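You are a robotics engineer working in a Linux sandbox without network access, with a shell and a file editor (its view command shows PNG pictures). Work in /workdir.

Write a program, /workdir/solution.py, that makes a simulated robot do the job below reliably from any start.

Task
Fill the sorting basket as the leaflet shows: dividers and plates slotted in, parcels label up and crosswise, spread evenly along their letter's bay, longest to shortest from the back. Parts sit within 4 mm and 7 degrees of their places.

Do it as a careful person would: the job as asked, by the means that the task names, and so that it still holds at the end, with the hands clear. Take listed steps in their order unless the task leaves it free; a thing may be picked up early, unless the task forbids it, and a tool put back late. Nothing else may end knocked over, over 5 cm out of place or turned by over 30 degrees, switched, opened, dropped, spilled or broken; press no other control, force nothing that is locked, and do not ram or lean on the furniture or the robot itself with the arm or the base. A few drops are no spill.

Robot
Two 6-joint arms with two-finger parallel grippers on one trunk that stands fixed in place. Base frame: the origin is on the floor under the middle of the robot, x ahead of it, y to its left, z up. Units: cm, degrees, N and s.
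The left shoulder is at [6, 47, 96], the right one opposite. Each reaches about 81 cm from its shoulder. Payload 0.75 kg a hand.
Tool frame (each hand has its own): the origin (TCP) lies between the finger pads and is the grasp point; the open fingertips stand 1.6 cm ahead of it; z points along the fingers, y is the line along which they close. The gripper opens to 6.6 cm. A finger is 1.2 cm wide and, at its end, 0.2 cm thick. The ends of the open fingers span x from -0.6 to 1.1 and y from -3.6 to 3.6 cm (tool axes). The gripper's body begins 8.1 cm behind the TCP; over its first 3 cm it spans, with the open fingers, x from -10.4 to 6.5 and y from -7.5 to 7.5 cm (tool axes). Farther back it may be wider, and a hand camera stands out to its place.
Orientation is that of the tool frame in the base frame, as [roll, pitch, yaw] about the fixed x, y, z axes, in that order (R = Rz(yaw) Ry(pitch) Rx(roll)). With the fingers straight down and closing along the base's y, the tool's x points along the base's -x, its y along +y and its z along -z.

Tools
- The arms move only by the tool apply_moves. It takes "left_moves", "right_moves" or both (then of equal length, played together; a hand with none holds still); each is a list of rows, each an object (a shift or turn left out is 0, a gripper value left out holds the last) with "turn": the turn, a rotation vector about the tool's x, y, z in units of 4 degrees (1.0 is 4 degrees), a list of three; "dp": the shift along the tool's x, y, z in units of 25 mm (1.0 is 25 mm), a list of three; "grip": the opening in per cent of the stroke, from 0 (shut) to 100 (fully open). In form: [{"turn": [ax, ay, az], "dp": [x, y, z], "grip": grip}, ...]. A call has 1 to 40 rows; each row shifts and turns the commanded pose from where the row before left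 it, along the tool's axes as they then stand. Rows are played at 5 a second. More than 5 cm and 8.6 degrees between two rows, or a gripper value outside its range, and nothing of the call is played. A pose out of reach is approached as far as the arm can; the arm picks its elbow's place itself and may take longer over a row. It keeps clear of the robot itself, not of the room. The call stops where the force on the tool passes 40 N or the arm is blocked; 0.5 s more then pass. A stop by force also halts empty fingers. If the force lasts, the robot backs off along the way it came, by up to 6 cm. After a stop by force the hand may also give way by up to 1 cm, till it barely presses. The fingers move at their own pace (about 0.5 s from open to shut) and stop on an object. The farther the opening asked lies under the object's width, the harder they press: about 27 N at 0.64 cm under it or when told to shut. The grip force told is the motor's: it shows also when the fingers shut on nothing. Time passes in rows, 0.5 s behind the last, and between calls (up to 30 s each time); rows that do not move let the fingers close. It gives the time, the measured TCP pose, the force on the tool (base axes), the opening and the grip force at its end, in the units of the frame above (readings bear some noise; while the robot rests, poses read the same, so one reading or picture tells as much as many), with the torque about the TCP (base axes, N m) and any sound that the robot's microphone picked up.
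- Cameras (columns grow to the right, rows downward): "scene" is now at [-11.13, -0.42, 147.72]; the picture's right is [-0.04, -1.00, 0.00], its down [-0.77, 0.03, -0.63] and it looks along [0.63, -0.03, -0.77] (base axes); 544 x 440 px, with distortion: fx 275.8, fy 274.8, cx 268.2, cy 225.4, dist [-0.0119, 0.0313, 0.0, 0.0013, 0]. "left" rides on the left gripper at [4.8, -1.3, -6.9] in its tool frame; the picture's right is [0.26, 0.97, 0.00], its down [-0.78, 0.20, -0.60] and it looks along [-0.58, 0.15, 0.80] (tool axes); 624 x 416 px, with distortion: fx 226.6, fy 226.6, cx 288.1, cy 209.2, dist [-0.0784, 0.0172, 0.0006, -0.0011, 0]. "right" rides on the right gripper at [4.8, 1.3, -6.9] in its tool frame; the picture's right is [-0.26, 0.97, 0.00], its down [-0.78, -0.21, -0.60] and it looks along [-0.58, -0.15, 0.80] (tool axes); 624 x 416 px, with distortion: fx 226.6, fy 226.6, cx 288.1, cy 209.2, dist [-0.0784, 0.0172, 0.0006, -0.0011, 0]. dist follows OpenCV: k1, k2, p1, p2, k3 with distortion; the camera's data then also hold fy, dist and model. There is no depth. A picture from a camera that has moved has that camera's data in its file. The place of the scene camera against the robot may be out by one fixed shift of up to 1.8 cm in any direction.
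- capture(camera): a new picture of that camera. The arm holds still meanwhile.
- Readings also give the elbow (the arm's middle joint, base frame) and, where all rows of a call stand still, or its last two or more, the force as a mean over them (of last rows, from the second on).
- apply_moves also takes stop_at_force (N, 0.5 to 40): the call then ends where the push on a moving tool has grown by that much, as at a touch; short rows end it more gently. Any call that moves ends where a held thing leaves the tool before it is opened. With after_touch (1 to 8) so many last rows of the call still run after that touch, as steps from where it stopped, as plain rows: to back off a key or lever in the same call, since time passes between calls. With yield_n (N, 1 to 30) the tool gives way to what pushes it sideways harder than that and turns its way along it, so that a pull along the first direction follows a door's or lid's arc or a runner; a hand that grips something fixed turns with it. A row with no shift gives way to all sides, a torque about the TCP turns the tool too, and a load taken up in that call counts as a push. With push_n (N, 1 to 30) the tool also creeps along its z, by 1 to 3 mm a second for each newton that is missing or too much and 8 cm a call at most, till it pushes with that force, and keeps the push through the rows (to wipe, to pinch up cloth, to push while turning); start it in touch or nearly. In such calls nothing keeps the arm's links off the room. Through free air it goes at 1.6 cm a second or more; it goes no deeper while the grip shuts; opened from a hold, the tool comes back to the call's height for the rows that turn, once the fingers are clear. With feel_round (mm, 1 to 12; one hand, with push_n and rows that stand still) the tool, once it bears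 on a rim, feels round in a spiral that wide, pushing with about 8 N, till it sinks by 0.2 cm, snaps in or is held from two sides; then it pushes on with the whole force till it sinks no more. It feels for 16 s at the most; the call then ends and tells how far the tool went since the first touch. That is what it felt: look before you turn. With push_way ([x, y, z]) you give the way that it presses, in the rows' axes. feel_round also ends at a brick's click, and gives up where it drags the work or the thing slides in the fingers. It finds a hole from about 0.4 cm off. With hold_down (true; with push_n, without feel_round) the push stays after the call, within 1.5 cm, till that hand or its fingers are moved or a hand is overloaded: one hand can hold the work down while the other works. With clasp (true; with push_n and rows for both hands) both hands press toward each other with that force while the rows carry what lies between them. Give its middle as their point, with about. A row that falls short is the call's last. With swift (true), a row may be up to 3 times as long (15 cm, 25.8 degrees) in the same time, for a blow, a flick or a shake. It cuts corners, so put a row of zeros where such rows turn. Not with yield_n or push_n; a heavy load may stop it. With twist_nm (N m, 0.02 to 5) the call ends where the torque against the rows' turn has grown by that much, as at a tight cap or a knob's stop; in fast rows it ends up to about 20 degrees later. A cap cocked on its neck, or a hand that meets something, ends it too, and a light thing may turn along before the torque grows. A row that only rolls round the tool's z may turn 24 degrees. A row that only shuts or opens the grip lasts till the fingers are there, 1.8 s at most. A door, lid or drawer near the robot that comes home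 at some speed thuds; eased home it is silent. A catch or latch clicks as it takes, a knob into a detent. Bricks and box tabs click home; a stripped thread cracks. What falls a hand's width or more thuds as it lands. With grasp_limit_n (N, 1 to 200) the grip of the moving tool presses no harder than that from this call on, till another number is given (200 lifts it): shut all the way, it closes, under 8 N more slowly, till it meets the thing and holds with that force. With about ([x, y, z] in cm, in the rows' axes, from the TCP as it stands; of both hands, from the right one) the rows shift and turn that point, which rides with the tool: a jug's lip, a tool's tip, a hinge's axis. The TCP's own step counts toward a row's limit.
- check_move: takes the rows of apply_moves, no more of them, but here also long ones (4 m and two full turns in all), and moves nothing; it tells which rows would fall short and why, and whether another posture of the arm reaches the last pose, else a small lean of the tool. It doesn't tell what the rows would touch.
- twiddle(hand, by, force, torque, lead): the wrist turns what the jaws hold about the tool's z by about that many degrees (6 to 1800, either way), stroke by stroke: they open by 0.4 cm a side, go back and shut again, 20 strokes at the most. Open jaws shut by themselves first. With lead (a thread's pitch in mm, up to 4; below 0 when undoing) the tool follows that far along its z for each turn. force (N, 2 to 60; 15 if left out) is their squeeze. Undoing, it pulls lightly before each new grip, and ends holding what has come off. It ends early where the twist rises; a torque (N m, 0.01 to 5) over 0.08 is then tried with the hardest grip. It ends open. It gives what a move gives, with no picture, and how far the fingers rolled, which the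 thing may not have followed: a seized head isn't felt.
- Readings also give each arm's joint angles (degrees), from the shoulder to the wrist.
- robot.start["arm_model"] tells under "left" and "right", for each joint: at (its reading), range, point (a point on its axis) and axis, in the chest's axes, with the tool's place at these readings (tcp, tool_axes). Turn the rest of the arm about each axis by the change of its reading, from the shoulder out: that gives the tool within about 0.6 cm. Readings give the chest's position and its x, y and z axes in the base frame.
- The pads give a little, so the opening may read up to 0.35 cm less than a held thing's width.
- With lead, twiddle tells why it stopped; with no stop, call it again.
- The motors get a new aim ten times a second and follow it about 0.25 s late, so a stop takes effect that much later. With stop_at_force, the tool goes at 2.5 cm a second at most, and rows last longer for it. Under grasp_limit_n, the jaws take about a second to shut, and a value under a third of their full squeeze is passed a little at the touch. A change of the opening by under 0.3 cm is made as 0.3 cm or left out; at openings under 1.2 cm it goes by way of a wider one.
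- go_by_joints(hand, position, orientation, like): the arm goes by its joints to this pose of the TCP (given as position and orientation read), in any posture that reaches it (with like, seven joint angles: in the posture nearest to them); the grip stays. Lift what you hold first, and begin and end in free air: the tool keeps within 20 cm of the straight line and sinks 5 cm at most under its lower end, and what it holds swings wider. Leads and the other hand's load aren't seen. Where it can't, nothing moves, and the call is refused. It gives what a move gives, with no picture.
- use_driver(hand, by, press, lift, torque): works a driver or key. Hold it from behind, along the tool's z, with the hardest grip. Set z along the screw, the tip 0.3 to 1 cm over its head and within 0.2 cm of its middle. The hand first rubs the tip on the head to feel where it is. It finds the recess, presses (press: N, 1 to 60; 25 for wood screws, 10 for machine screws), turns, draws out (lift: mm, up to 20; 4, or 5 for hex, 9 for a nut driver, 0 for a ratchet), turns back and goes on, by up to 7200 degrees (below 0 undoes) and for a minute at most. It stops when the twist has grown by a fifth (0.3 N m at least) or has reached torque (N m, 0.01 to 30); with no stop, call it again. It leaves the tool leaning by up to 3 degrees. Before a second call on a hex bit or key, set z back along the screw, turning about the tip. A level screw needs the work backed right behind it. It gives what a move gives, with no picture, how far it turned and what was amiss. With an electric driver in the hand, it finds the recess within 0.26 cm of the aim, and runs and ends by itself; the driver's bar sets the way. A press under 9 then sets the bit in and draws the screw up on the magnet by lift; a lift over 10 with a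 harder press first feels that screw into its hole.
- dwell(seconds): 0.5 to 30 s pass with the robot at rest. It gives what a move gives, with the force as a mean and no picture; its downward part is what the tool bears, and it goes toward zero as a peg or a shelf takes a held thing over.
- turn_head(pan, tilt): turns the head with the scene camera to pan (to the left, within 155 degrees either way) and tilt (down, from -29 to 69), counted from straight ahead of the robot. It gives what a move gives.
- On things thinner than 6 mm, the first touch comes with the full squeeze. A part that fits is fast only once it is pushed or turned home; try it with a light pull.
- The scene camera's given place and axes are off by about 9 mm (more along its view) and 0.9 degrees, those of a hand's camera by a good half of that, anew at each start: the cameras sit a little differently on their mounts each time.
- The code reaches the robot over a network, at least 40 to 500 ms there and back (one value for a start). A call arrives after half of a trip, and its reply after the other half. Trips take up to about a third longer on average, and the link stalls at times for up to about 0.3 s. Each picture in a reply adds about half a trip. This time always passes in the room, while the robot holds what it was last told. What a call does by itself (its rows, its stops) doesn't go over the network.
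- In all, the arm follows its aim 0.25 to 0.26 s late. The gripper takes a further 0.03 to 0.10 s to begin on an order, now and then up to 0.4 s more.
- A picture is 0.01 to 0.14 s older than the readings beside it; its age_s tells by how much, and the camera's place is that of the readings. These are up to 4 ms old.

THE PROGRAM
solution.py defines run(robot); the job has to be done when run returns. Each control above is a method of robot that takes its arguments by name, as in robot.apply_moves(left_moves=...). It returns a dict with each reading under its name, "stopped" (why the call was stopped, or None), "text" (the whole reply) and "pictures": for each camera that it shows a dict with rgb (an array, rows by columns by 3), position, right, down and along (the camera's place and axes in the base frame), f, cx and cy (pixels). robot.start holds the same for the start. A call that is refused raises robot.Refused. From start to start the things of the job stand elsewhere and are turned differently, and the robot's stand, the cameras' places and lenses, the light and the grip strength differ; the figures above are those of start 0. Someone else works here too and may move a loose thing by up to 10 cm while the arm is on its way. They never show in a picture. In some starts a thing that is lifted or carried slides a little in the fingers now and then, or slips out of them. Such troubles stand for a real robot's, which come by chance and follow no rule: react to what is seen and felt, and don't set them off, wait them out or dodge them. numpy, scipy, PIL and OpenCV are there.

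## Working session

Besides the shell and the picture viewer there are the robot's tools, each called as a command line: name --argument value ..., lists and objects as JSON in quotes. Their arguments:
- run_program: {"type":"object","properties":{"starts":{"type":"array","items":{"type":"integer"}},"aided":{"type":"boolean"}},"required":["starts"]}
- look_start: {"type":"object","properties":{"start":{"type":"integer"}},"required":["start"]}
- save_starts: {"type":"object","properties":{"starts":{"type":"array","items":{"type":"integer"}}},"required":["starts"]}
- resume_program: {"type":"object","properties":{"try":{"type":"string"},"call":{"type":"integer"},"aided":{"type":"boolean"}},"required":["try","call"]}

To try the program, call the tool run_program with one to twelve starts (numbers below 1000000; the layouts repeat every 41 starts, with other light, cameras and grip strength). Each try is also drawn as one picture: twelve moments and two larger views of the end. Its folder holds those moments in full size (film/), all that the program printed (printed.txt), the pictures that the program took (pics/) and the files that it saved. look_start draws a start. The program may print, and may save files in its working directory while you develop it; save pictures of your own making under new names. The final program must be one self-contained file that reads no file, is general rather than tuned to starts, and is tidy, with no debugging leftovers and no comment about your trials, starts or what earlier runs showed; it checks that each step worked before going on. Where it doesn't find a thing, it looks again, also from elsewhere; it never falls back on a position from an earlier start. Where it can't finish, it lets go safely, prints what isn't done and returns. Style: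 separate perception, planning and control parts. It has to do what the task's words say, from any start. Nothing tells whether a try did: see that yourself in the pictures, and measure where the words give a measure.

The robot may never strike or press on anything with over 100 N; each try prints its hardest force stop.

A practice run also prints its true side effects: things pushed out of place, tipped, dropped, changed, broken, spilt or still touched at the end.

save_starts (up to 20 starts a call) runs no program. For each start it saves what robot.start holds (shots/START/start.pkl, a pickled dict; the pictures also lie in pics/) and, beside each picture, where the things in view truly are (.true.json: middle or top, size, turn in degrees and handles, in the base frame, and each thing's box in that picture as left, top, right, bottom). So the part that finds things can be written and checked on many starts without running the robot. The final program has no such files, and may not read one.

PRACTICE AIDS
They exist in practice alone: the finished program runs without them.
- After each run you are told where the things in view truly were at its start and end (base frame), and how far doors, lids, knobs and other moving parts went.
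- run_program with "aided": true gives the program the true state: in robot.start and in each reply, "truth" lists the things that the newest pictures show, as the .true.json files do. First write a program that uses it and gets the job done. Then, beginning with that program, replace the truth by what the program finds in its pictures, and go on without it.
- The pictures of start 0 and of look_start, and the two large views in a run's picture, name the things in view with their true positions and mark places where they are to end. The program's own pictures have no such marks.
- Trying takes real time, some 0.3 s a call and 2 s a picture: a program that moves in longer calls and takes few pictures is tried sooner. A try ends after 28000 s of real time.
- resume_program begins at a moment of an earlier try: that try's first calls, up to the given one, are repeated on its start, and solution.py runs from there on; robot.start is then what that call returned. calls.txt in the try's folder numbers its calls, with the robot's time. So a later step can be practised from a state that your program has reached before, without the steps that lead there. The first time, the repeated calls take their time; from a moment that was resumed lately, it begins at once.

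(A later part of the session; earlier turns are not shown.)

View /workdir/tmp/m.png

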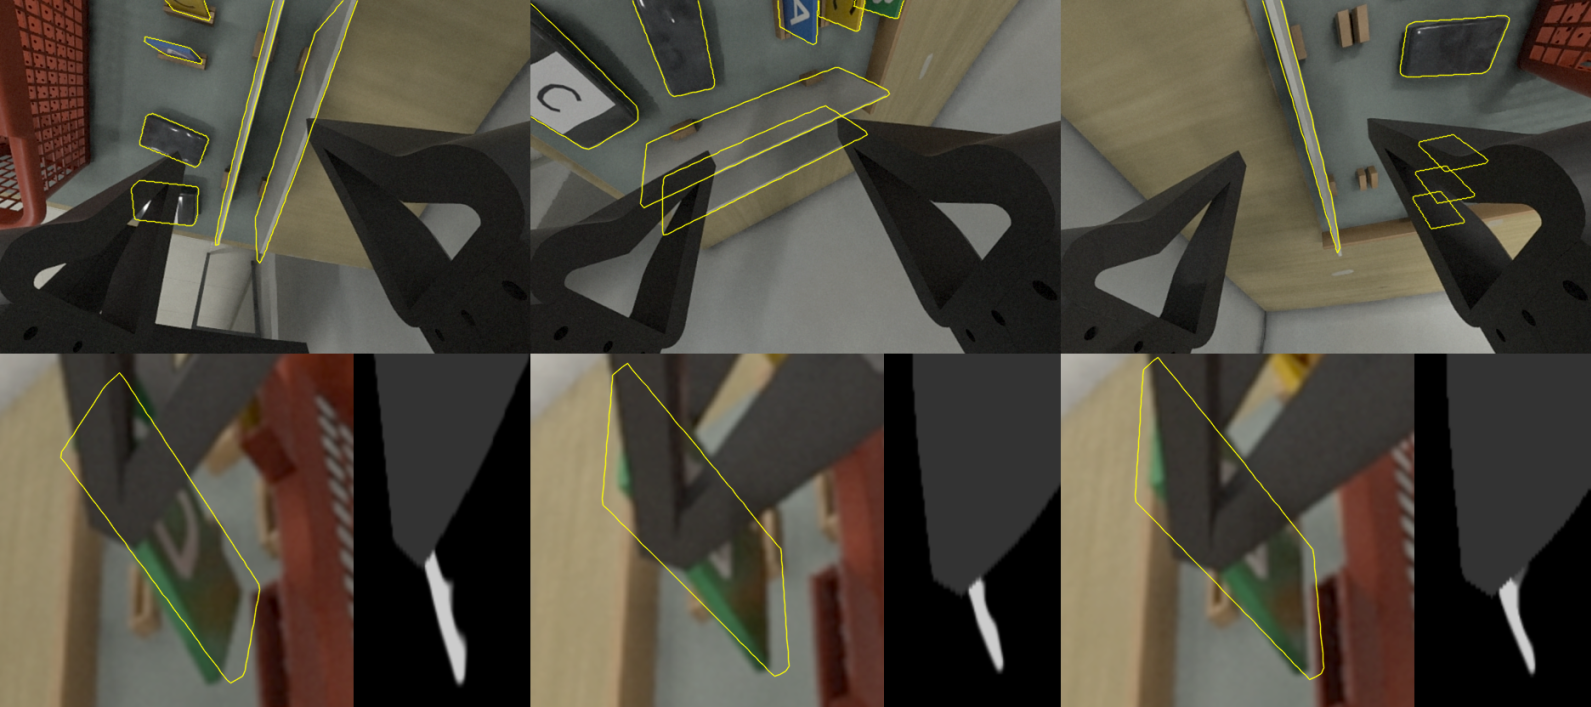

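```bash
cd /workdir && wc -l src/*.py && cat src/44_parts.py
```

```text
   134 src/10_geometry.py
   148 src/20_robot.py
   136 src/30_kit.py
   110 src/35_world.py
   184 src/40_views.py
   247 src/42_basket.py
   317 src/44_parts.py
    75 src/50_routes.py
   390 src/52_grips.py
   120 src/54_basket_plans.py
   185 src/60_arm.py
    96 src/62_rig.py
   225 src/63_eyes.py
   260 src/64_handling.py
   161 src/70_job.py
  2788 total
# ======================================================================================================================
# Perception: finding parts by their labels and by their shapes
# ======================================================================================================================

ON_LEVEL = (0.6, 0.6, 0.03, 0.3, 0.3, 10.0)  # the doubt about a part that rests on a known level
IN_A_SLOT = (0.2, 0.2, 0.03, 0.3, 0.3, 1.0)
AT_A_SLANT = (0.6, 0.6, 0.15, 10.0, 10.0, 10.0)
LABEL_MATCH = 0.86  # the least score of a label that is recognised


@dataclass(eq=False)
class Zone:
    """Views of what lies round a centre."""
    views: list
    centre: np.ndarray
    radius: float

    def has(self, pose, margin=0.0):
        return np.linalg.norm(pose[:2, 3] - self.centre[:2]) < self.radius + margin


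def sheet(half, cell):
    """The points of a level picture that is centred on the origin."""
    x, y = np.meshgrid(*[np.arange(-round(size / cell), round(size / cell) + 1) * cell for size in half])
    return np.dstack([x, y, np.zeros_like(x)])


def scan(picture, cell, template, yaws, noise, most):
    """Where a turned template best correlates with a level picture, as scores with poses in the picture's frame."""
    middle, found = (np.array(picture.shape[::-1]) - 1) / 2, []
    kernel = (template - template.mean()) / template.std() / template.size
    for yaw in yaws:
        turned = cv2.warpAffine(picture, cv2.getRotationMatrix2D(tuple(middle), float(yaw), 1), picture.shape[::-1])
        spread = cv2.blur(turned ** 2, template.shape[::-1]) - cv2.blur(turned, template.shape[::-1]) ** 2
        scores = cv2.filter2D(turned, -1, kernel) / np.sqrt(spread.clip(0) + noise ** 2)
        peaks = np.argwhere((scores == cv2.dilate(scores, np.ones((7, 7)))) & (scores > 0.25))
        peaks = peaks[(abs(peaks[:, ::-1] - middle) <= middle - np.array(template.shape[::-1]) // 2).all(axis=1)]
        for peak in peaks[np.argsort(-scores[tuple(peaks.T)])[:most]]:
            found.append((scores[tuple(peak)], yaw, (peak[::-1] - middle) * cell))
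    best = []
    for score, yaw, place in sorted(found, key=lambda item: -item[0]):
        pose = turn("z", yaw) @ shift(*place)
        if all(np.linalg.norm((pose - kept)[:3, 3]) > 2.0 for _, kept in best):
            best.append((score, pose))
            if len(best) == most:
                break
    return best


@functools.cache
def label_pattern(parcel, blur, cell):
    """Points on the top of a parcel in and round its label, and how bright they look through a blur."""
    half, fine = label_half(parcel), 0.02
    on_paper = apply(turn("z", -parcel.label_skew), sheet(half + 1.5, fine))
    canvas = (abs(on_paper[..., :2]) <= half).all(axis=-1).astype(np.float32)
    middle, scale = (np.array(canvas.shape[::-1]) - 1) / 2, parcel.letter_height / fine
    strokes = [np.round(np.array(stroke) * scale + middle).astype(np.int32) for stroke in LETTERS[parcel.letter]]
    cv2.polylines(canvas, strokes, False, 0, round(0.11 * scale))
    points = sheet(half + [0.55, 0.2], cell)
    values = sample(cv2.GaussianBlur(canvas, (0, 0), blur / fine), points[..., :2] / fine + middle)
    return points + [0, 0, parcel.size[2] / 2], values


@functools.lru_cache(maxsize=200)
def paleness(view, sigma):
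    """Brightness in which paper stands out from all that is coloured."""
    return cv2.GaussianBlur(np.sqrt(view.rgb.min(axis=-1).astype(np.float32)), (0, 0), sigma)


def pixel_size(view, pose):
    return np.linalg.norm(pose[:3, 3] - view.pose[:3, 3]) / view.focal[0]


def spot_labels(view, parcel, pose, radius, yaws, most=1):
    """Scores and poses of the parcel, shifted and turned in the plane of its label, at which its label seems to be."""
    cell = 0.18
    points, values = label_pattern(parcel, 0.16, cell)
    pixels = view.project(apply(pose, sheet([radius + 3.6] * 2, cell) + [0, 0, parcel.size[2] / 2]))
    picture = sample(paleness(view, round(max(0.12 / pixel_size(view, pose), 0.5), 1)), pixels)
    return [(score, pose @ at) for score, at in scan(picture, cell, values, yaws, 0.3, most)]


def detail(pictures, seen, sigma=5.0):
    """What is left of a stack of pictures without shade and gloss, at the pixels that are seen."""
    def nearby(values):
        return ndimage.gaussian_filter(values * seen, (0, sigma, sigma), mode="constant", truncate=2.5)

    share = nearby(np.ones_like(pictures[:1])) + 1e-6
    fine = pictures - nearby(pictures) / share
    energy = nearby(fine ** 2) / share
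    fine = (fine / np.sqrt(energy + 0.3 * energy[:, seen].mean(axis=1)[:, None, None] + 1e-6))[:, seen]
    return (fine - fine.mean(axis=1, keepdims=True)) / (fine.std(axis=1, keepdims=True) + 1e-6)


def fit_label(view, parcel, pose, doubt, frame=np.eye(4)):
    """Moves a parcel until its label matches the view."""
    size, fit = pixel_size(view, pose), Fit(pose, 0.0, 0.0)

    def misfit(poses, blur):
        points, values = label_pattern(parcel, round(float(np.hypot(blur, size)), 2), 0.1)
        pixels = view.project(apply(poses[:, None], points))
        seen = sample(view.free, pixels[0]) > 0.99
        fit.score, fit.seen = 0.0, seen.mean()
        if fit.seen < 0.4:
            return np.zeros((len(poses), 0)), np.zeros(0)
        found, values = detail(sample(paleness(view, round(blur / size, 1)), pixels), seen), detail(values[None], seen)
        fit.score = np.mean(found[0] * values[0])
        return (found - values) / 0.6, np.full(seen.sum(), 0.1)

    fit.pose = refine(misfit, pose, doubt, frame, (0.2, 0.2, 0.14, 0.14, 0.1, 0.1, 0.1))[0]
    return fit


@functools.lru_cache(maxsize=30)
def tints(view):
    """How green, how warm and how bright each pixel is. The first two do not change with shade."""
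    red, green, blue = cv2.split(np.log(smoothed(view, 1.2) + 4))
    return np.dstack([green - (red + blue) / 2, red - blue, (red + green + blue) / 3])


def board_tint(views, world):
    """The tint of the bare board beside the basket."""
    x, y = grid(np.arange(-16, 17), np.r_[-42:-23, 24:43])
    values = []
    for view in views:
        pixels = view.project(apply(world.board, np.column_stack([x, y, np.zeros(len(x))])))
        columns, rows = np.round(pixels[sample(view.free, pixels) > 0.99]).astype(int).T
        values.append(tints(view)[rows, columns])
    values = np.vstack(values)
    tint = np.median(values, axis=0)
    for _ in range(3):
        tint = np.median(values[(abs(values - tint) < [0.025, 0.06, 1.0]).all(axis=1)], axis=0)
    return tint


def ramp(values, zero, one):
    return np.clip((values - zero) / (one - zero), 0, 1)


def likeness(view, part):
    """About 1 where a pixel has the part's colour, and 0 elsewhere."""
    green, warm, bright = cv2.split(tints(view) - view.board_tint)
    if part.kind == "plate":
        colour = {"A": ramp(warm, -0.13, -0.37), "B": ramp(green - 0.4 * warm.clip(0), 0.06, 0.22),
                  "C": ramp(warm, 0.6, 0.95) * ramp(green, 0.0, 0.15)}[part.letter]
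        return cv2.morphologyEx(colour, cv2.MORPH_CLOSE, np.ones((7, 7)))
    grey = ramp(warm, 0.36, 0.2) * ramp(warm, -0.35, -0.2) * ramp(green, -0.22, -0.12)
    not_board = ramp(green - 0.15 * warm.clip(0) + 0.02 * bright.clip(-0.8, 0), -0.006, -0.034)
    return grey * (np.maximum(not_board, ramp(bright, 0.3, 0.55)) if part.kind == "divider" else not_board)


def spot_shapes(zone, part, lie, world, most):
    """Poses in a zone at which something of the part's colour has its footprint, for one way in which it may lie."""
    cell, extent, middle = 0.3, abs(lie[:3, :3]) @ part.size, shift(*zone.centre[:2])
    places = apply(middle, sheet([zone.radius + extent[:2].max() / 2 + 1] * 2, cell))
    places[..., 2] = world.ground(places)
    heights = (0.5 * extent[2], 0.82 * extent[2]) if is_upright(part, lie) else (0.35 * extent[2], extent[2] - 0.1)
    levels = places + np.multiply.outer(heights, [[[0, 0, 1]]])
    filled, looks = 0.0, 0.05
    for view in zone.views:
        pixels, rays = view.project(levels), levels[1] - view.pose[:3, 3]
        backed = world.on_table(levels[1] - heights[1] * rays / rays[..., 2:].clip(max=-1.0))
        weight = backed * sample(view.free, pixels).min(axis=0) * (25 / np.linalg.norm(rays, axis=-1)) ** 4
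        filled, looks = filled + weight * sample(likeness(view, part), pixels).min(axis=0), looks + weight
    footprint = (abs(sheet(extent[:2] / 2 + 1.2, cell)[..., :2]) < extent[:2] / 2 + 0.05).all(axis=-1)
    picture, template = (cv2.GaussianBlur(np.float32(each), (0, 0), 1.0)
                         for each in (filled / looks * world.on_table(places), footprint))
    spots = scan(picture, cell, template, np.arange(0, 180, min(12, 60 / extent[0])), 0.06, most)
    poses = [middle @ pose for score, pose in spots if score > 0.45]
    return [shift(z=world.ground(pose[:3, 3]) + extent[2] / 2) @ pose @ lie for pose in poses]


def fit_shape(views, part, pose, relief, doubt=ON_LEVEL):
    """Moves a part at rest until its outline matches the views in which most of it shows."""
    foot = pose[2, 3] - abs(pose[2, :3]) @ part.size / 2
    slotted = is_upright(part, pose)
    level = foot + (2.1 if slotted else 0.7)
    outline = apply(pose, box_edges(-part.size / 2, part.size / 2, 1.0))
    shows = [sample(view.free, view.project(outline)).mean() / pixel_size(view, pose) for view in views]
    views = [views[k].down_to(level, relief) for k in np.argsort(shows)[::-1][:3] if shows[k] >= 0.5 * max(shows)]
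    evidences = [likeness(view, part) for view in views]
    if part.kind == "divider":  # its outline tells nothing where it merges with its neighbour or with the wall
        views = [view.without(cv2.erode(each, np.ones((11, 11))) > 0.5) for view, each in zip(views, evidences)]
    return fit_outline(views, evidences, shape_of(part), pose, doubt, reaches=(0.9, 0.6, 0.45, 0.45, 0.45),
                       count=120 if part.kind == "divider" else 60, lowest=level if slotted else 0.0)


def fit_level_label(view, parcel, pose, doubt=ON_LEVEL, loose=AT_A_SLANT, frame=np.eye(4)):
    """Fits a label within the doubt, unless the looser doubt lets it tilt and so explains it clearly better."""
    level = fit_label(view, parcel, pose, doubt, frame)
    if not 0.35 < level.score < 0.93:
        return level
    tilted = fit_label(view, parcel, level.pose, loose, frame)
    return tilted if tilted.score > level.score + 0.035 else level


def find_labelled(zone, parcels, world):
    """The poses of those parcels whose labels show in a zone. Level ones are picked out first."""
    spots, found = [], {}
    for parcel, view in itertools.product(parcels, zone.views):
        level = shift(*zone.centre[:2], BOARD_TOP + parcel.size[2] / 2)
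        for score, pose in spot_labels(view, parcel, level, zone.radius, range(0, 360, 15), most=3):
            ray = pose[:3, 3] - view.pose[:3, 3]
            pose = shift(*(ray / ray[2] * (world.ground(pose[:3, 3]) - BOARD_TOP))) @ pose
            if score > 0.68 and world.on_table(pose[:3, 3]) and world.is_free(pose[:3, 3], without=parcels):
                spots += [(parcel, view, each) for each in pose @ FLIPS[:2]]

    def is_open(parcel, view, pose):
        labels = [view.project(apply(at, [(0, 0, each.size[2] / 2)]))[0] for each, at in [(parcel, pose), *found.items()]]
        return parcel not in found and all(np.hypot(*(labels[0] - taken)) * pixel_size(view, pose) > 2.0
                                           for taken in labels[1:])

    for doubt, least in ((ON_LEVEL, LABEL_MATCH + 0.03), (AT_A_SLANT, LABEL_MATCH)):
        fits = [(parcel, view, fit_label(view, parcel, pose, doubt)) for parcel, view, pose in spots
                if is_open(parcel, view, pose)]
        options = [(fit.score - 0.1 * (1 - fit.seen) - 0.3 * pixel_size(view, fit.pose), parcel, view, fit.pose)
                   for parcel, view, fit in fits if fit.score > least and fit.seen > 0.6]
        for _, parcel, view, pose in sorted(options, key=lambda option: -option[0]):
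            if is_open(parcel, view, pose):
                found[parcel] = pose
    return found


def is_filled(views, divider, pose):
    """Whether the upper half of a divider has its colour wherever it shows, so that it is more than an outline."""
    x, z = grid(np.linspace(-0.42, 0.42, 15), (0.0, 0.2, 0.38))
    points = apply(pose, np.column_stack([x, 0 * x, z]) * divider.size)
    seen = [(view, view.project(points)[sample(view.free, view.project(points)) > 0.99]) for view in views]
    values = np.concatenate([sample(likeness(view, divider), pixels) for view, pixels in seen])
    return values.sum() > 0.9 * len(values)


def shape_options(zone, parts, world):
    """Where in a zone these parts may lie, judged by their outlines: each as a merit, a part and a pose."""
    relief, options = Relief(world), []
    bare = Zone([view.down_to(BASKET_FLOOR + 0.6, relief) for view in zone.views], zone.centre, zone.radius)
    for part in parts:
        is_parcel = part.kind == "parcel"
        lies = [turn("x", 180), turn("x", 90), turn("y", 90)] if is_parcel else [np.eye(4), turn("x", 90)]
        for rank, lie in enumerate(lies):
            for pose in spot_shapes(bare, part, lie, world, most=5 if part.kind == "divider" else 3):
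                fit = fit_shape(zone.views, part, pose, relief)
                matches = fit.score > (0.5 if part.kind == "plate" else 0.4) and fit.seen > 0.4
                solid = part.kind != "divider" or is_filled(bare.views, part, fit.pose)
                if matches and solid and world.is_free(fit.pose[:3, 3]):
                    options.append((fit.score + 0.2 * fit.seen - 0.1 * min(rank, 1), part, fit.pose))
    return options


def find_parts(zones, parts, world):
    """Enters those of the parts that show in the zones in the world: by their labels, then by their outlines."""
    for zone in zones:
        nearby = [parcel for parcel in PARCELS if (zone.has(world.poses[parcel], 5.0) if parcel in world.poses
                                                   else parcel in parts)]
        world.poses.update(find_labelled(zone, nearby, world))
    for kind in (PLATES, DIVIDERS, PARCELS):
        options = {}
        while missing := [part for part in kind if part in parts and part not in world.poses]:
            options.update({zone: shape_options(zone, missing, world) for zone in zones if zone not in options})
            ranked = [(*option, zone) for zone in zones for option in options[zone] if option[1] in missing]
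            if not ranked:
                break
            _, part, pose, zone = max(ranked, key=lambda option: option[0])
            world.poses[part] = pose if part.kind == "parcel" else turned_like(pose, world.target(part))
            del options[zone]


def refit_resting(view, part, world):
    """The pose of a part that lies about where it is expected, or None if the view does not show it there."""
    pose = world.poses[part]
    if part.kind != "parcel" or pose[2, 2] < 0.7:
        fit = fit_shape([view], part, pose, Relief(world, without=part), IN_A_SLOT if is_upright(part, pose) else ON_LEVEL)
        return fit.pose if fit.score > 0.4 and fit.seen > 0.15 else None
    view = view.down_to(pose[2, 3] + part.size[2] / 2, Relief(world, without=part))
    for start in [pose] + [spot for _, spot in spot_labels(view, part, pose, 1.5, range(-20, 21, 10))]:
        fit = fit_level_label(view, part, start)
        if fit.score > LABEL_MATCH and fit.seen > 0.55:
            return fit.pose
    return None


def refit_held_plate(view, plate, pose, tool, opening, lowest):
    """The pose of a plate that the other hand holds, or None. It swings about the line between the fingers."""
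    if abs(pose[:3, 1] @ unit((pose - view.pose)[:3, 3])) < 0.25:
        return None
    view, pad = view.past_fingers(tool, opening, margin=2), tool @ shift(*PAD)
    wobble = 3.0 if opening > 1 else 1.0  # a plate that is held by its edges may also stand askew
    evidence, shape = likeness(view, plate), apply(inverse(pad) @ pose, shape_of(plate))
    fits = [fit_outline([view], [evidence], shape, pad @ turn("y", swing), (0.2, 0.2, 0.2, wobble, 6.0, wobble),
                        (0.7, 0.5, 0.4, 0.3, 0.3, 0.3), tool, count=80, lowest=lowest) for swing in (0, 12, -12)]
    best = max(fits, key=lambda fit: fit.score - 0.05 * difference(fit.pose, pad)[0]
               - 0.005 * difference(fit.pose, pad)[1])
    return best.pose @ inverse(pad) @ pose if best.score > 0.7 and best.seen > 0.3 else None


def refit_held_parcel(view, part, pose, tool):
    """The pose of a held parcel that may have slid in the fingers, or None if the view does not tell."""
    doubt, loose = (0.5, 0.25, 0.5, 0.3, 0.3, 1.0), (0.5, 0.25, 0.5, 1.0, 10.0, 1.0)
    if np.allclose(view.tool, tool):
        view = view.unmasked()
    facing, best = [each for each in pose @ FLIPS if faces(each, view)], Fit(None, LABEL_MATCH, 1.0)
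    for sunk in (None, 0.0, 0.8, 1.6):
        starts = facing if sunk is None else [
            spot for each in facing
            for _, spot in spot_labels(view, part, each @ shift(z=-sunk), 1.5, range(-20, 21, 10))]
        for fit in (fit_level_label(view, part, start, doubt, loose, tool) for start in starts):
            fit.score += 0.005 * fit.pose[:3, 0] @ pose[:3, 0]
            if fit.seen > 0.55 and fit.score > best.score:
                best = fit
        if best.score > LABEL_MATCH + 0.04:
            break
    return best.pose


def faces(pose, view):
    """Whether the top of a part is turned toward a camera."""
    return pose[:3, 2] @ unit((view.pose - pose)[:3, 3]) > 0.35
```

```bash
cd /workdir && cat src/63_eyes.py && cat src/70_job.py
```

```text
# ======================================================================================================================
# Control: where to look
# ======================================================================================================================

class Eyes:
    """Takes the cameras to what has to be seen, and enters what they show in the world."""

    SURVEY = {"left": ((-11, 29), (-11, 41), (1, 41), (1, 29), (13, 29), (13, 41)),
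              "right": ((-11, -28), (-8, -38), (8, -38), (2, -27), (12, -27))}  # on the board

    def __init__(self, rig):
        self.rig = rig
        self.tints = {}
        self.scene_error = np.eye(4)
        self.vouched_for = set()  # parts that have just been seen well

    @property
    def world(self):
        return self.rig.world

    def picture(self, hand):
        view = View(self.rig.robot.capture(camera=hand)["pictures"][hand], hand, self.rig.arms[hand].opening)
        view.board_tint = self.tints.get(hand)
        return self.rig.calibration.correct(view)

    def overview(self):
        return View(self.rig.robot.capture(camera="scene")["pictures"]["scene"])

    def look_at(self, point, hands=HANDS, earlier=(), lowest=0.0):
        """A near and steep picture of a point, from another side than the earlier ones, or None."""
        choices = []
        for hand in hands:
            options = self.rig.viewpoints(hand, point, (22, 26, 31), lowest)
            costs = 0.2 * options.distance + 0.002 * options.tilt ** 2
            for view in earlier:
                costs = costs + 8 * ramp(options.sight @ unit(point - view.pose[:3, 3]), 0.85, 1.0)
            choices.append((costs.min(initial=np.inf) + 3 * self.rig.parked(hand), hand, options, costs))
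        for _, hand, options, costs in sorted(choices, key=lambda choice: choice[0]):
            if self.rig.go_to_view(hand, options, costs):
                return self.picture(hand)
        return None

    # The basket

    def find_basket(self):
        """Finds the basket, and learns from its floor where the hands and their cameras truly are."""
        rig, rough = self.rig, spot_basket(View(self.rig.robot.start["pictures"]["scene"]))
        for pan, tilt in ((0, 50), (15, 45), (-15, 45), (0, 60)):
            if rough is None:
                rig.robot.turn_head(pan=pan, tilt=tilt)
                rough = spot_basket(self.overview())
        if rough is None:
            raise Trouble("the basket is not to be seen")
        rig.world = World(rough)
        rig.park(*HANDS)
        for hand in HANDS:
            rig.open(hand)
        if self.study_floor(7, doubt=5.0, lowest=BASKET_FLOOR + 18) < 4:
            raise Trouble("a hand's camera does not make out the basket's floor")
        for hand in 2 * HANDS:
            basket = rig.calibration.add_fingers(hand)
            if basket is not None:
                self.world.basket = basket
        self.world.home = self.world.basket
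        self.scene_error = self.world.basket @ inverse(rough)

    def study_floor(self, count, doubt, lowest=0.0):
        """Refines the calibration by looks at the basket's floor. Tells how many were good for the worse hand."""
        self.rig.calibration.new_basket_place(self.world.basket)
        return min([self._study_floor(hand, count, doubt, lowest) for hand in sorted(HANDS, key=self.rig.parked)])

    def _study_floor(self, hand, count, doubt, lowest):
        calibration, good = self.rig.calibration, 0
        tried = [sighting.view.joints for sighting, _ in calibration.sightings if sighting.view.hand == hand]
        spots = itertools.cycle(((0, 0), (4, 8), (4, -8), (-4, 6), (-4, -6)))
        for spot in itertools.islice(spots, 2 * count + 2):
            options = self.rig.viewpoints(hand, (self.world.basket @ shift(*spot))[:3, 3], (22, 26, 30, 35), lowest)
            novelty = np.min([np.linalg.norm((options.joints - joints) * [2, 1.5, 1, 1, 1, 0.5], axis=1)
                              for joints in tried] + [np.full(len(options.joints), 90.0)], axis=0)
            if not self.rig.go_to_view(hand, options, 0.3 * options.distance + 0.002 * options.tilt ** 2 - 0.1 * novelty):
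                continue
            view = self.picture(hand)
            tried.append(view.joints)
            sighting = sight_floor(view, self.world.basket, doubt if good < 3 else 1.5)
            basket = calibration.add(sighting) if sighting and sighting.certain else None
            if basket is not None:
                self.world.move_basket(basket)
                good += 1
                if good == count:
                    break
        return good

    def track_basket(self, view, **options):
        """Corrects the basket's pose from a view. Tells whether the view showed it."""
        basket = sight_basket(view, self.world.basket, **options)
        if basket is not None:
            self.world.move_basket(basket)
        return basket is not None

    def track_basket_by_both(self):
        """Corrects the basket's pose by the mean of what both hands' cameras show."""
        poses = [sight_basket(self.picture(hand), self.world.basket, doubt=0.5, trust=6.0) for hand in HANDS]
        if poses := [pose for pose in poses if pose is not None]:
            self.world.move_basket(levelled(np.mean(poses, axis=0), BASKET_FLOOR))

    def relocate_basket(self):
        """Finds the basket anew, first from afar and then from near by. Gives the last view."""
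        self.rig.park(*HANDS)
        rough, views = spot_basket(self.overview()), []
        if rough is not None and not alike(self.scene_error @ rough, self.world.basket, 2.0, 6.0):
            self.world.move_basket(self.scene_error @ rough)
        for spot in ((0, 0), (-5, 0), (-3, 11), (-3, -11), (4, 11), (4, -11)):
            if view := self.look_at((self.world.basket @ shift(*spot))[:3, 3], earlier=views):
                views.append(view)
                if self.track_basket(view, trust=0.0):
                    return view
        if not (views and self.track_basket(views[0])):
            raise Trouble("the basket's floor is not to be seen")
        return views[0]

    # Parts at rest

    def missing(self):
        held = [held.part for held in self.rig.held.values() if held]
        return [part for part in PARTS if part not in self.world.poses and part not in held]

    def survey(self):
        """Finds the parts on the board on both sides of the basket."""
        world, zones = self.world, []
        for hand in sorted(HANDS, key=self.rig.parked):
            points = apply(world.board, [(x, y, 3.0) for x, y in self.SURVEY[hand]])
            views = list(filter(None, (self.look_at(point, [hand], lowest=BOARD_TOP + 15) for point in points)))
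            if not views:
                raise Trouble(f"the {hand} hand's camera does not get to see the board")
            self.tints[hand] = board_tint(views, world)
            for view in views:
                view.board_tint = self.tints[hand]
            zones.append(Zone(views, (world.board @ shift(0, 34 * SIDE[hand]))[:3, 3], 26.0))
        find_parts(zones, PARTS, world)
        world.add_stands()
        world.sort_dividers()

    def search(self, part, near):
        """Looks for a part round a point, and then all over the table. Tells whether it is found."""
        if part.kind != "parcel" and self.world.in_basket(shift(*near)) and self.world.is_vacant(self.world.target(part)):
            self.world.poses[part] = self.world.target(part)
            self.measure(part)
            if part in self.world.poses:
                return True
        spots = apply(self.world.board, np.column_stack(grid((-12, 2, 16, 28), range(-49, 50, 14), (0,))))
        spots = spots[self.world.on_table(spots)]
        spots = spots[np.argsort(np.linalg.norm((spots - near)[:, :2], axis=1))]
        return self._find_at(part, near, 3) or any(self._find_at(part, spot, 2) for spot in spots)

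    def _find_at(self, part, spot, looks):
        spot, views = np.r_[spot[:2], self.world.ground(spot) + 3.0], []
        while len(views) < looks and (view := self.look_at(spot, earlier=views)):
            views.append(view)
        if views:
            find_parts([Zone(views, spot, 12.0)], self.missing(), self.world)
        if part in self.world.poses:
            self.vouched_for.add(part)
        return part in self.world.poses

    def confirm(self, part, hand):
        """Corrects the pose of the part under a hand. Tells whether it is there, and else takes a better look."""
        view, vouched_for = self.picture(hand), part in self.vouched_for
        self.vouched_for.discard(part)
        if self.world.in_basket(self.world.poses[part]):
            self.track_basket(view)
        pose = refit_resting(view, part, self.world)
        if pose is not None:
            self.world.poses[part] = pose
        elif not vouched_for:
            self.measure(part)
            self.vouched_for |= {part} & self.world.poses.keys()
        return pose is not None or vouched_for

    def measure(self, part, view=None):
        """Measures where a part lies, in a view or in better ones. Forgets it if it is gone. Gives the last view."""
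        world, views = self.world, []
        for looks in range(3):
            if looks or not view:
                view = self.look_at(world.poses[part][:3, 3], earlier=views) or view
                views += [view] if view else []
            if view and (not world.in_basket(world.poses[part]) or self.track_basket(view) or looks == 2):
                pose = refit_resting(view, part, world)
                if pose is not None:
                    world.settle(part, pose)
                    return view
        world.forget(part)
        return view

    # Parts in the hand

    def watch(self, hand):
        """Brings the free hand's camera to see the face, an edge and the foot of a held plate. Tells whether it did."""
        looker, held = other(hand), self.rig.held[hand]
        pose = self.rig.arms[hand].tool @ inverse(held.grip)
        self.rig.open(looker)
        near_corner = (shift(y=2.0 * SIDE[looker]) @ pose @ shift(z=-2.2))[:3, 3]
        options = self.rig.viewpoints(looker, near_corner, (19, 23, 28))
        costs = 0.15 * options.distance + 10 * ((abs(options.sight @ pose[:3, :3]) - 0.57) ** 2).sum(axis=1)
        costs[options.sight[:, 1] * SIDE[looker] > -0.25] = np.inf
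        return self.rig.go_to_view(looker, options, costs + 2.0 * (options.sight[:, 0] < 0))

    def held_pose(self, view, hand, lowest=0.0):
        """Where a view shows the part that a hand holds, or None. A plate has to be seen from the other hand."""
        held, arm = self.rig.held[hand], self.rig.arms[hand]
        pose = arm.tool @ inverse(held.grip)
        if held.part.kind == "parcel":
            return refit_held_parcel(view, held.part, pose, arm.tool)
        if held.part.kind == "plate" and view.hand != hand:
            return refit_held_plate(view, held.part, pose, arm.tool, arm.opening, lowest)
        return None

    def check_grip(self, hand, looker=None):
        """Corrects what is known of how a hand holds its part. Gives the picture."""
        view = self.picture(looker or hand)
        pose = self.held_pose(view, hand)
        if pose is not None:
            self.rig.held[hand].grip = inverse(pose) @ self.rig.arms[hand].tool
        return view


# ======================================================================================================================
# The job
# ======================================================================================================================

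class NoWay(Exception):
    """A part is not to be found, or cannot be brought to its place."""


class Job:
    """Does the leaflet's steps in their order, and tries again where something goes wrong."""

    WELL_PLACED, PLACED = (0.2, 3.5), (0.31, 5.5)
    MOST_STEPS, MOST_TROUBLES = 24, 5  # for one part at a time

    def __init__(self, robot):
        self.mishaps = (Trouble, robot.Refused, ValueError, cv2.error)
        self.rig = Rig(robot)
        self.eyes = Eyes(self.rig)
        self.world = self.handler = None
        self.drags, self.slides = collections.Counter(), collections.Counter()

    def attempt(self, action, *arguments):
        """Runs an action, and gets the hands clear if it fails. Tells whether it ran to its end."""
        try:
            action(*arguments)
            return True
        except self.mishaps as mishap:
            print(f"trouble: {mishap}")
        if self.handler:
            with contextlib.suppress(*self.mishaps):
                self.handler.back_off()
                self.eyes.relocate_basket()
        return False

    def prepare(self):
        if not self.handler:
            self.eyes.find_basket()
            self.world, self.handler = self.rig.world, Handler(self.rig, self.eyes)
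        self.eyes.survey()
        for part in PARTS:
            if part not in self.world.poses:
                self.eyes.search(part, self.last_seen(part))

    def last_seen(self, part):
        """Where to begin looking for a part. One that has not been seen yet may be hidden behind the basket."""
        return self.world.last_seen.get(part, (self.world.board @ shift(BOARD_HALF[0]))[:3, 3])

    def bring_basket_near(self):
        """Slides the basket to where the hands reach all of it."""
        places = working_places(self.world)
        if places and not alike(self.world.basket, places[0], 2.5, 6.0):
            self.handler.slide_basket(places[0], (0.6, 1.0))
            self.eyes.study_floor(3, doubt=2.0)

    def return_basket(self):
        if not alike(self.world.basket, self.world.home, 0.25, 0.7):
            self.handler.slide_basket(self.world.home, (0.08, 0.2))

    def is_done(self, part):
        return self.world.in_place(part, *(self.WELL_PLACED if self.drags[part] < 2 else self.PLACED))

    def step(self, part):
        """Takes the next step toward a part's place."""
        world, hand = self.world, self.rig.holder()
        if hand:
            return self.carry_on(hand)
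        if part not in world.poses:
            if not self.eyes.search(part, self.last_seen(part)):
                raise NoWay(f"the {part.name} is not to be found")
            return
        planner = Planner(world, part, world.target(part))
        reach = planner.drag_from(world.poses[part]) if self.drags[part] % 6 < 5 else None
        if reach or world.in_place(part, *self.PLACED):
            self.drags[part] += 1
            return reach and self.handler.drag(part, reach)
        reach, cost = planner.from_rest(world.poses[part])
        if cost > 30 and self.slides[part] < 2:
            cost_there, place = best_working_place(world, part)
            if cost_there < cost - 5 and not alike(place, world.basket, 1.0, 3.0):
                self.slides[part] += 1
                return self.handler.slide_basket(place, (0.3, 1.0))
        if not reach:
            raise NoWay(f"no way to bring the {part.name} to its place")
        self.handler.pick(part, reach)

    def carry_on(self, hand):
        held = self.rig.held[hand]
        planner = Planner(self.world, held.part, self.world.target(held.part))
        step = planner.from_hand(hand, held.final_grip, held.width)
        if isinstance(step, Handover):
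            return self.handler.hand_over(hand, step)
        self.handler.put(step or planner.set_down(hand, held.final_grip, held.width, held.origin))
        self.drags[held.part] = 0

    def set_down(self, hand):
        held = self.rig.held[hand]
        planner = Planner(self.world, held.part, self.world.target(held.part))
        self.handler.put(planner.set_down(hand, held.final_grip, held.width, held.origin))

    def let_go(self):
        for way in (self.set_down, self.set_down, self.set_down, self.handler.lay_down):
            if self.rig.holder():
                self.attempt(way, self.rig.holder())

    def bring(self, part):
        troubles = 0
        try:
            for _ in range(self.MOST_STEPS):
                if not self.is_done(part) and troubles < self.MOST_TROUBLES:
                    troubles += not self.attempt(self.step, part)
        except NoWay as reason:
            print(reason)
        self.let_go()

    def review(self):
        """Measures all parts once more, and takes a closer look at those that are not in place."""
        view = self.eyes.relocate_basket()
        for part in PARTS:
            if self.world.in_place(part, 1.0, 10.0):
                view = self.eyes.measure(part, view)
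            if part in self.world.poses and part in self.undone():
                view = self.eyes.measure(part) or view

    def undone(self):
        return [part for part in PARTS if not (self.world and self.world.in_place(part, *self.PLACED))]

    def fill(self):
        """Goes through the leaflet's steps, and again for what is not in place after that."""
        for _ in range(3):
            for step in (DIVIDERS, PLATES, PARCELS):
                if todo := [part for part in self.undone() if part in step]:
                    self.attempt(self.bring_basket_near)
                for part in todo:
                    self.bring(part)
            self.attempt(self.review)
            if not self.undone():
                return

    def put_basket_back(self):
        """Returns the basket to where it stood. Tells whether all in it has stayed in place."""
        undone, before = self.undone(), self.world.basket
        for _ in range(3):
            self.attempt(self.return_basket)
        if self.world.basket is not before:
            self.attempt(self.review)
        return set(self.undone()) <= set(undone)

    def run(self):
        if any(self.attempt(self.prepare) for _ in range(3)):
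            for _ in range(3):
                self.fill()
                if self.put_basket_back():
                    break
        if self.world:
            self.attempt(self.rig.park, *HANDS)
        undone = ", ".join(part.name for part in self.undone())
        print(f"Not in place: {undone}." if undone else "The basket is filled as the leaflet shows.")


def run(robot):
    Job(robot).run()
```

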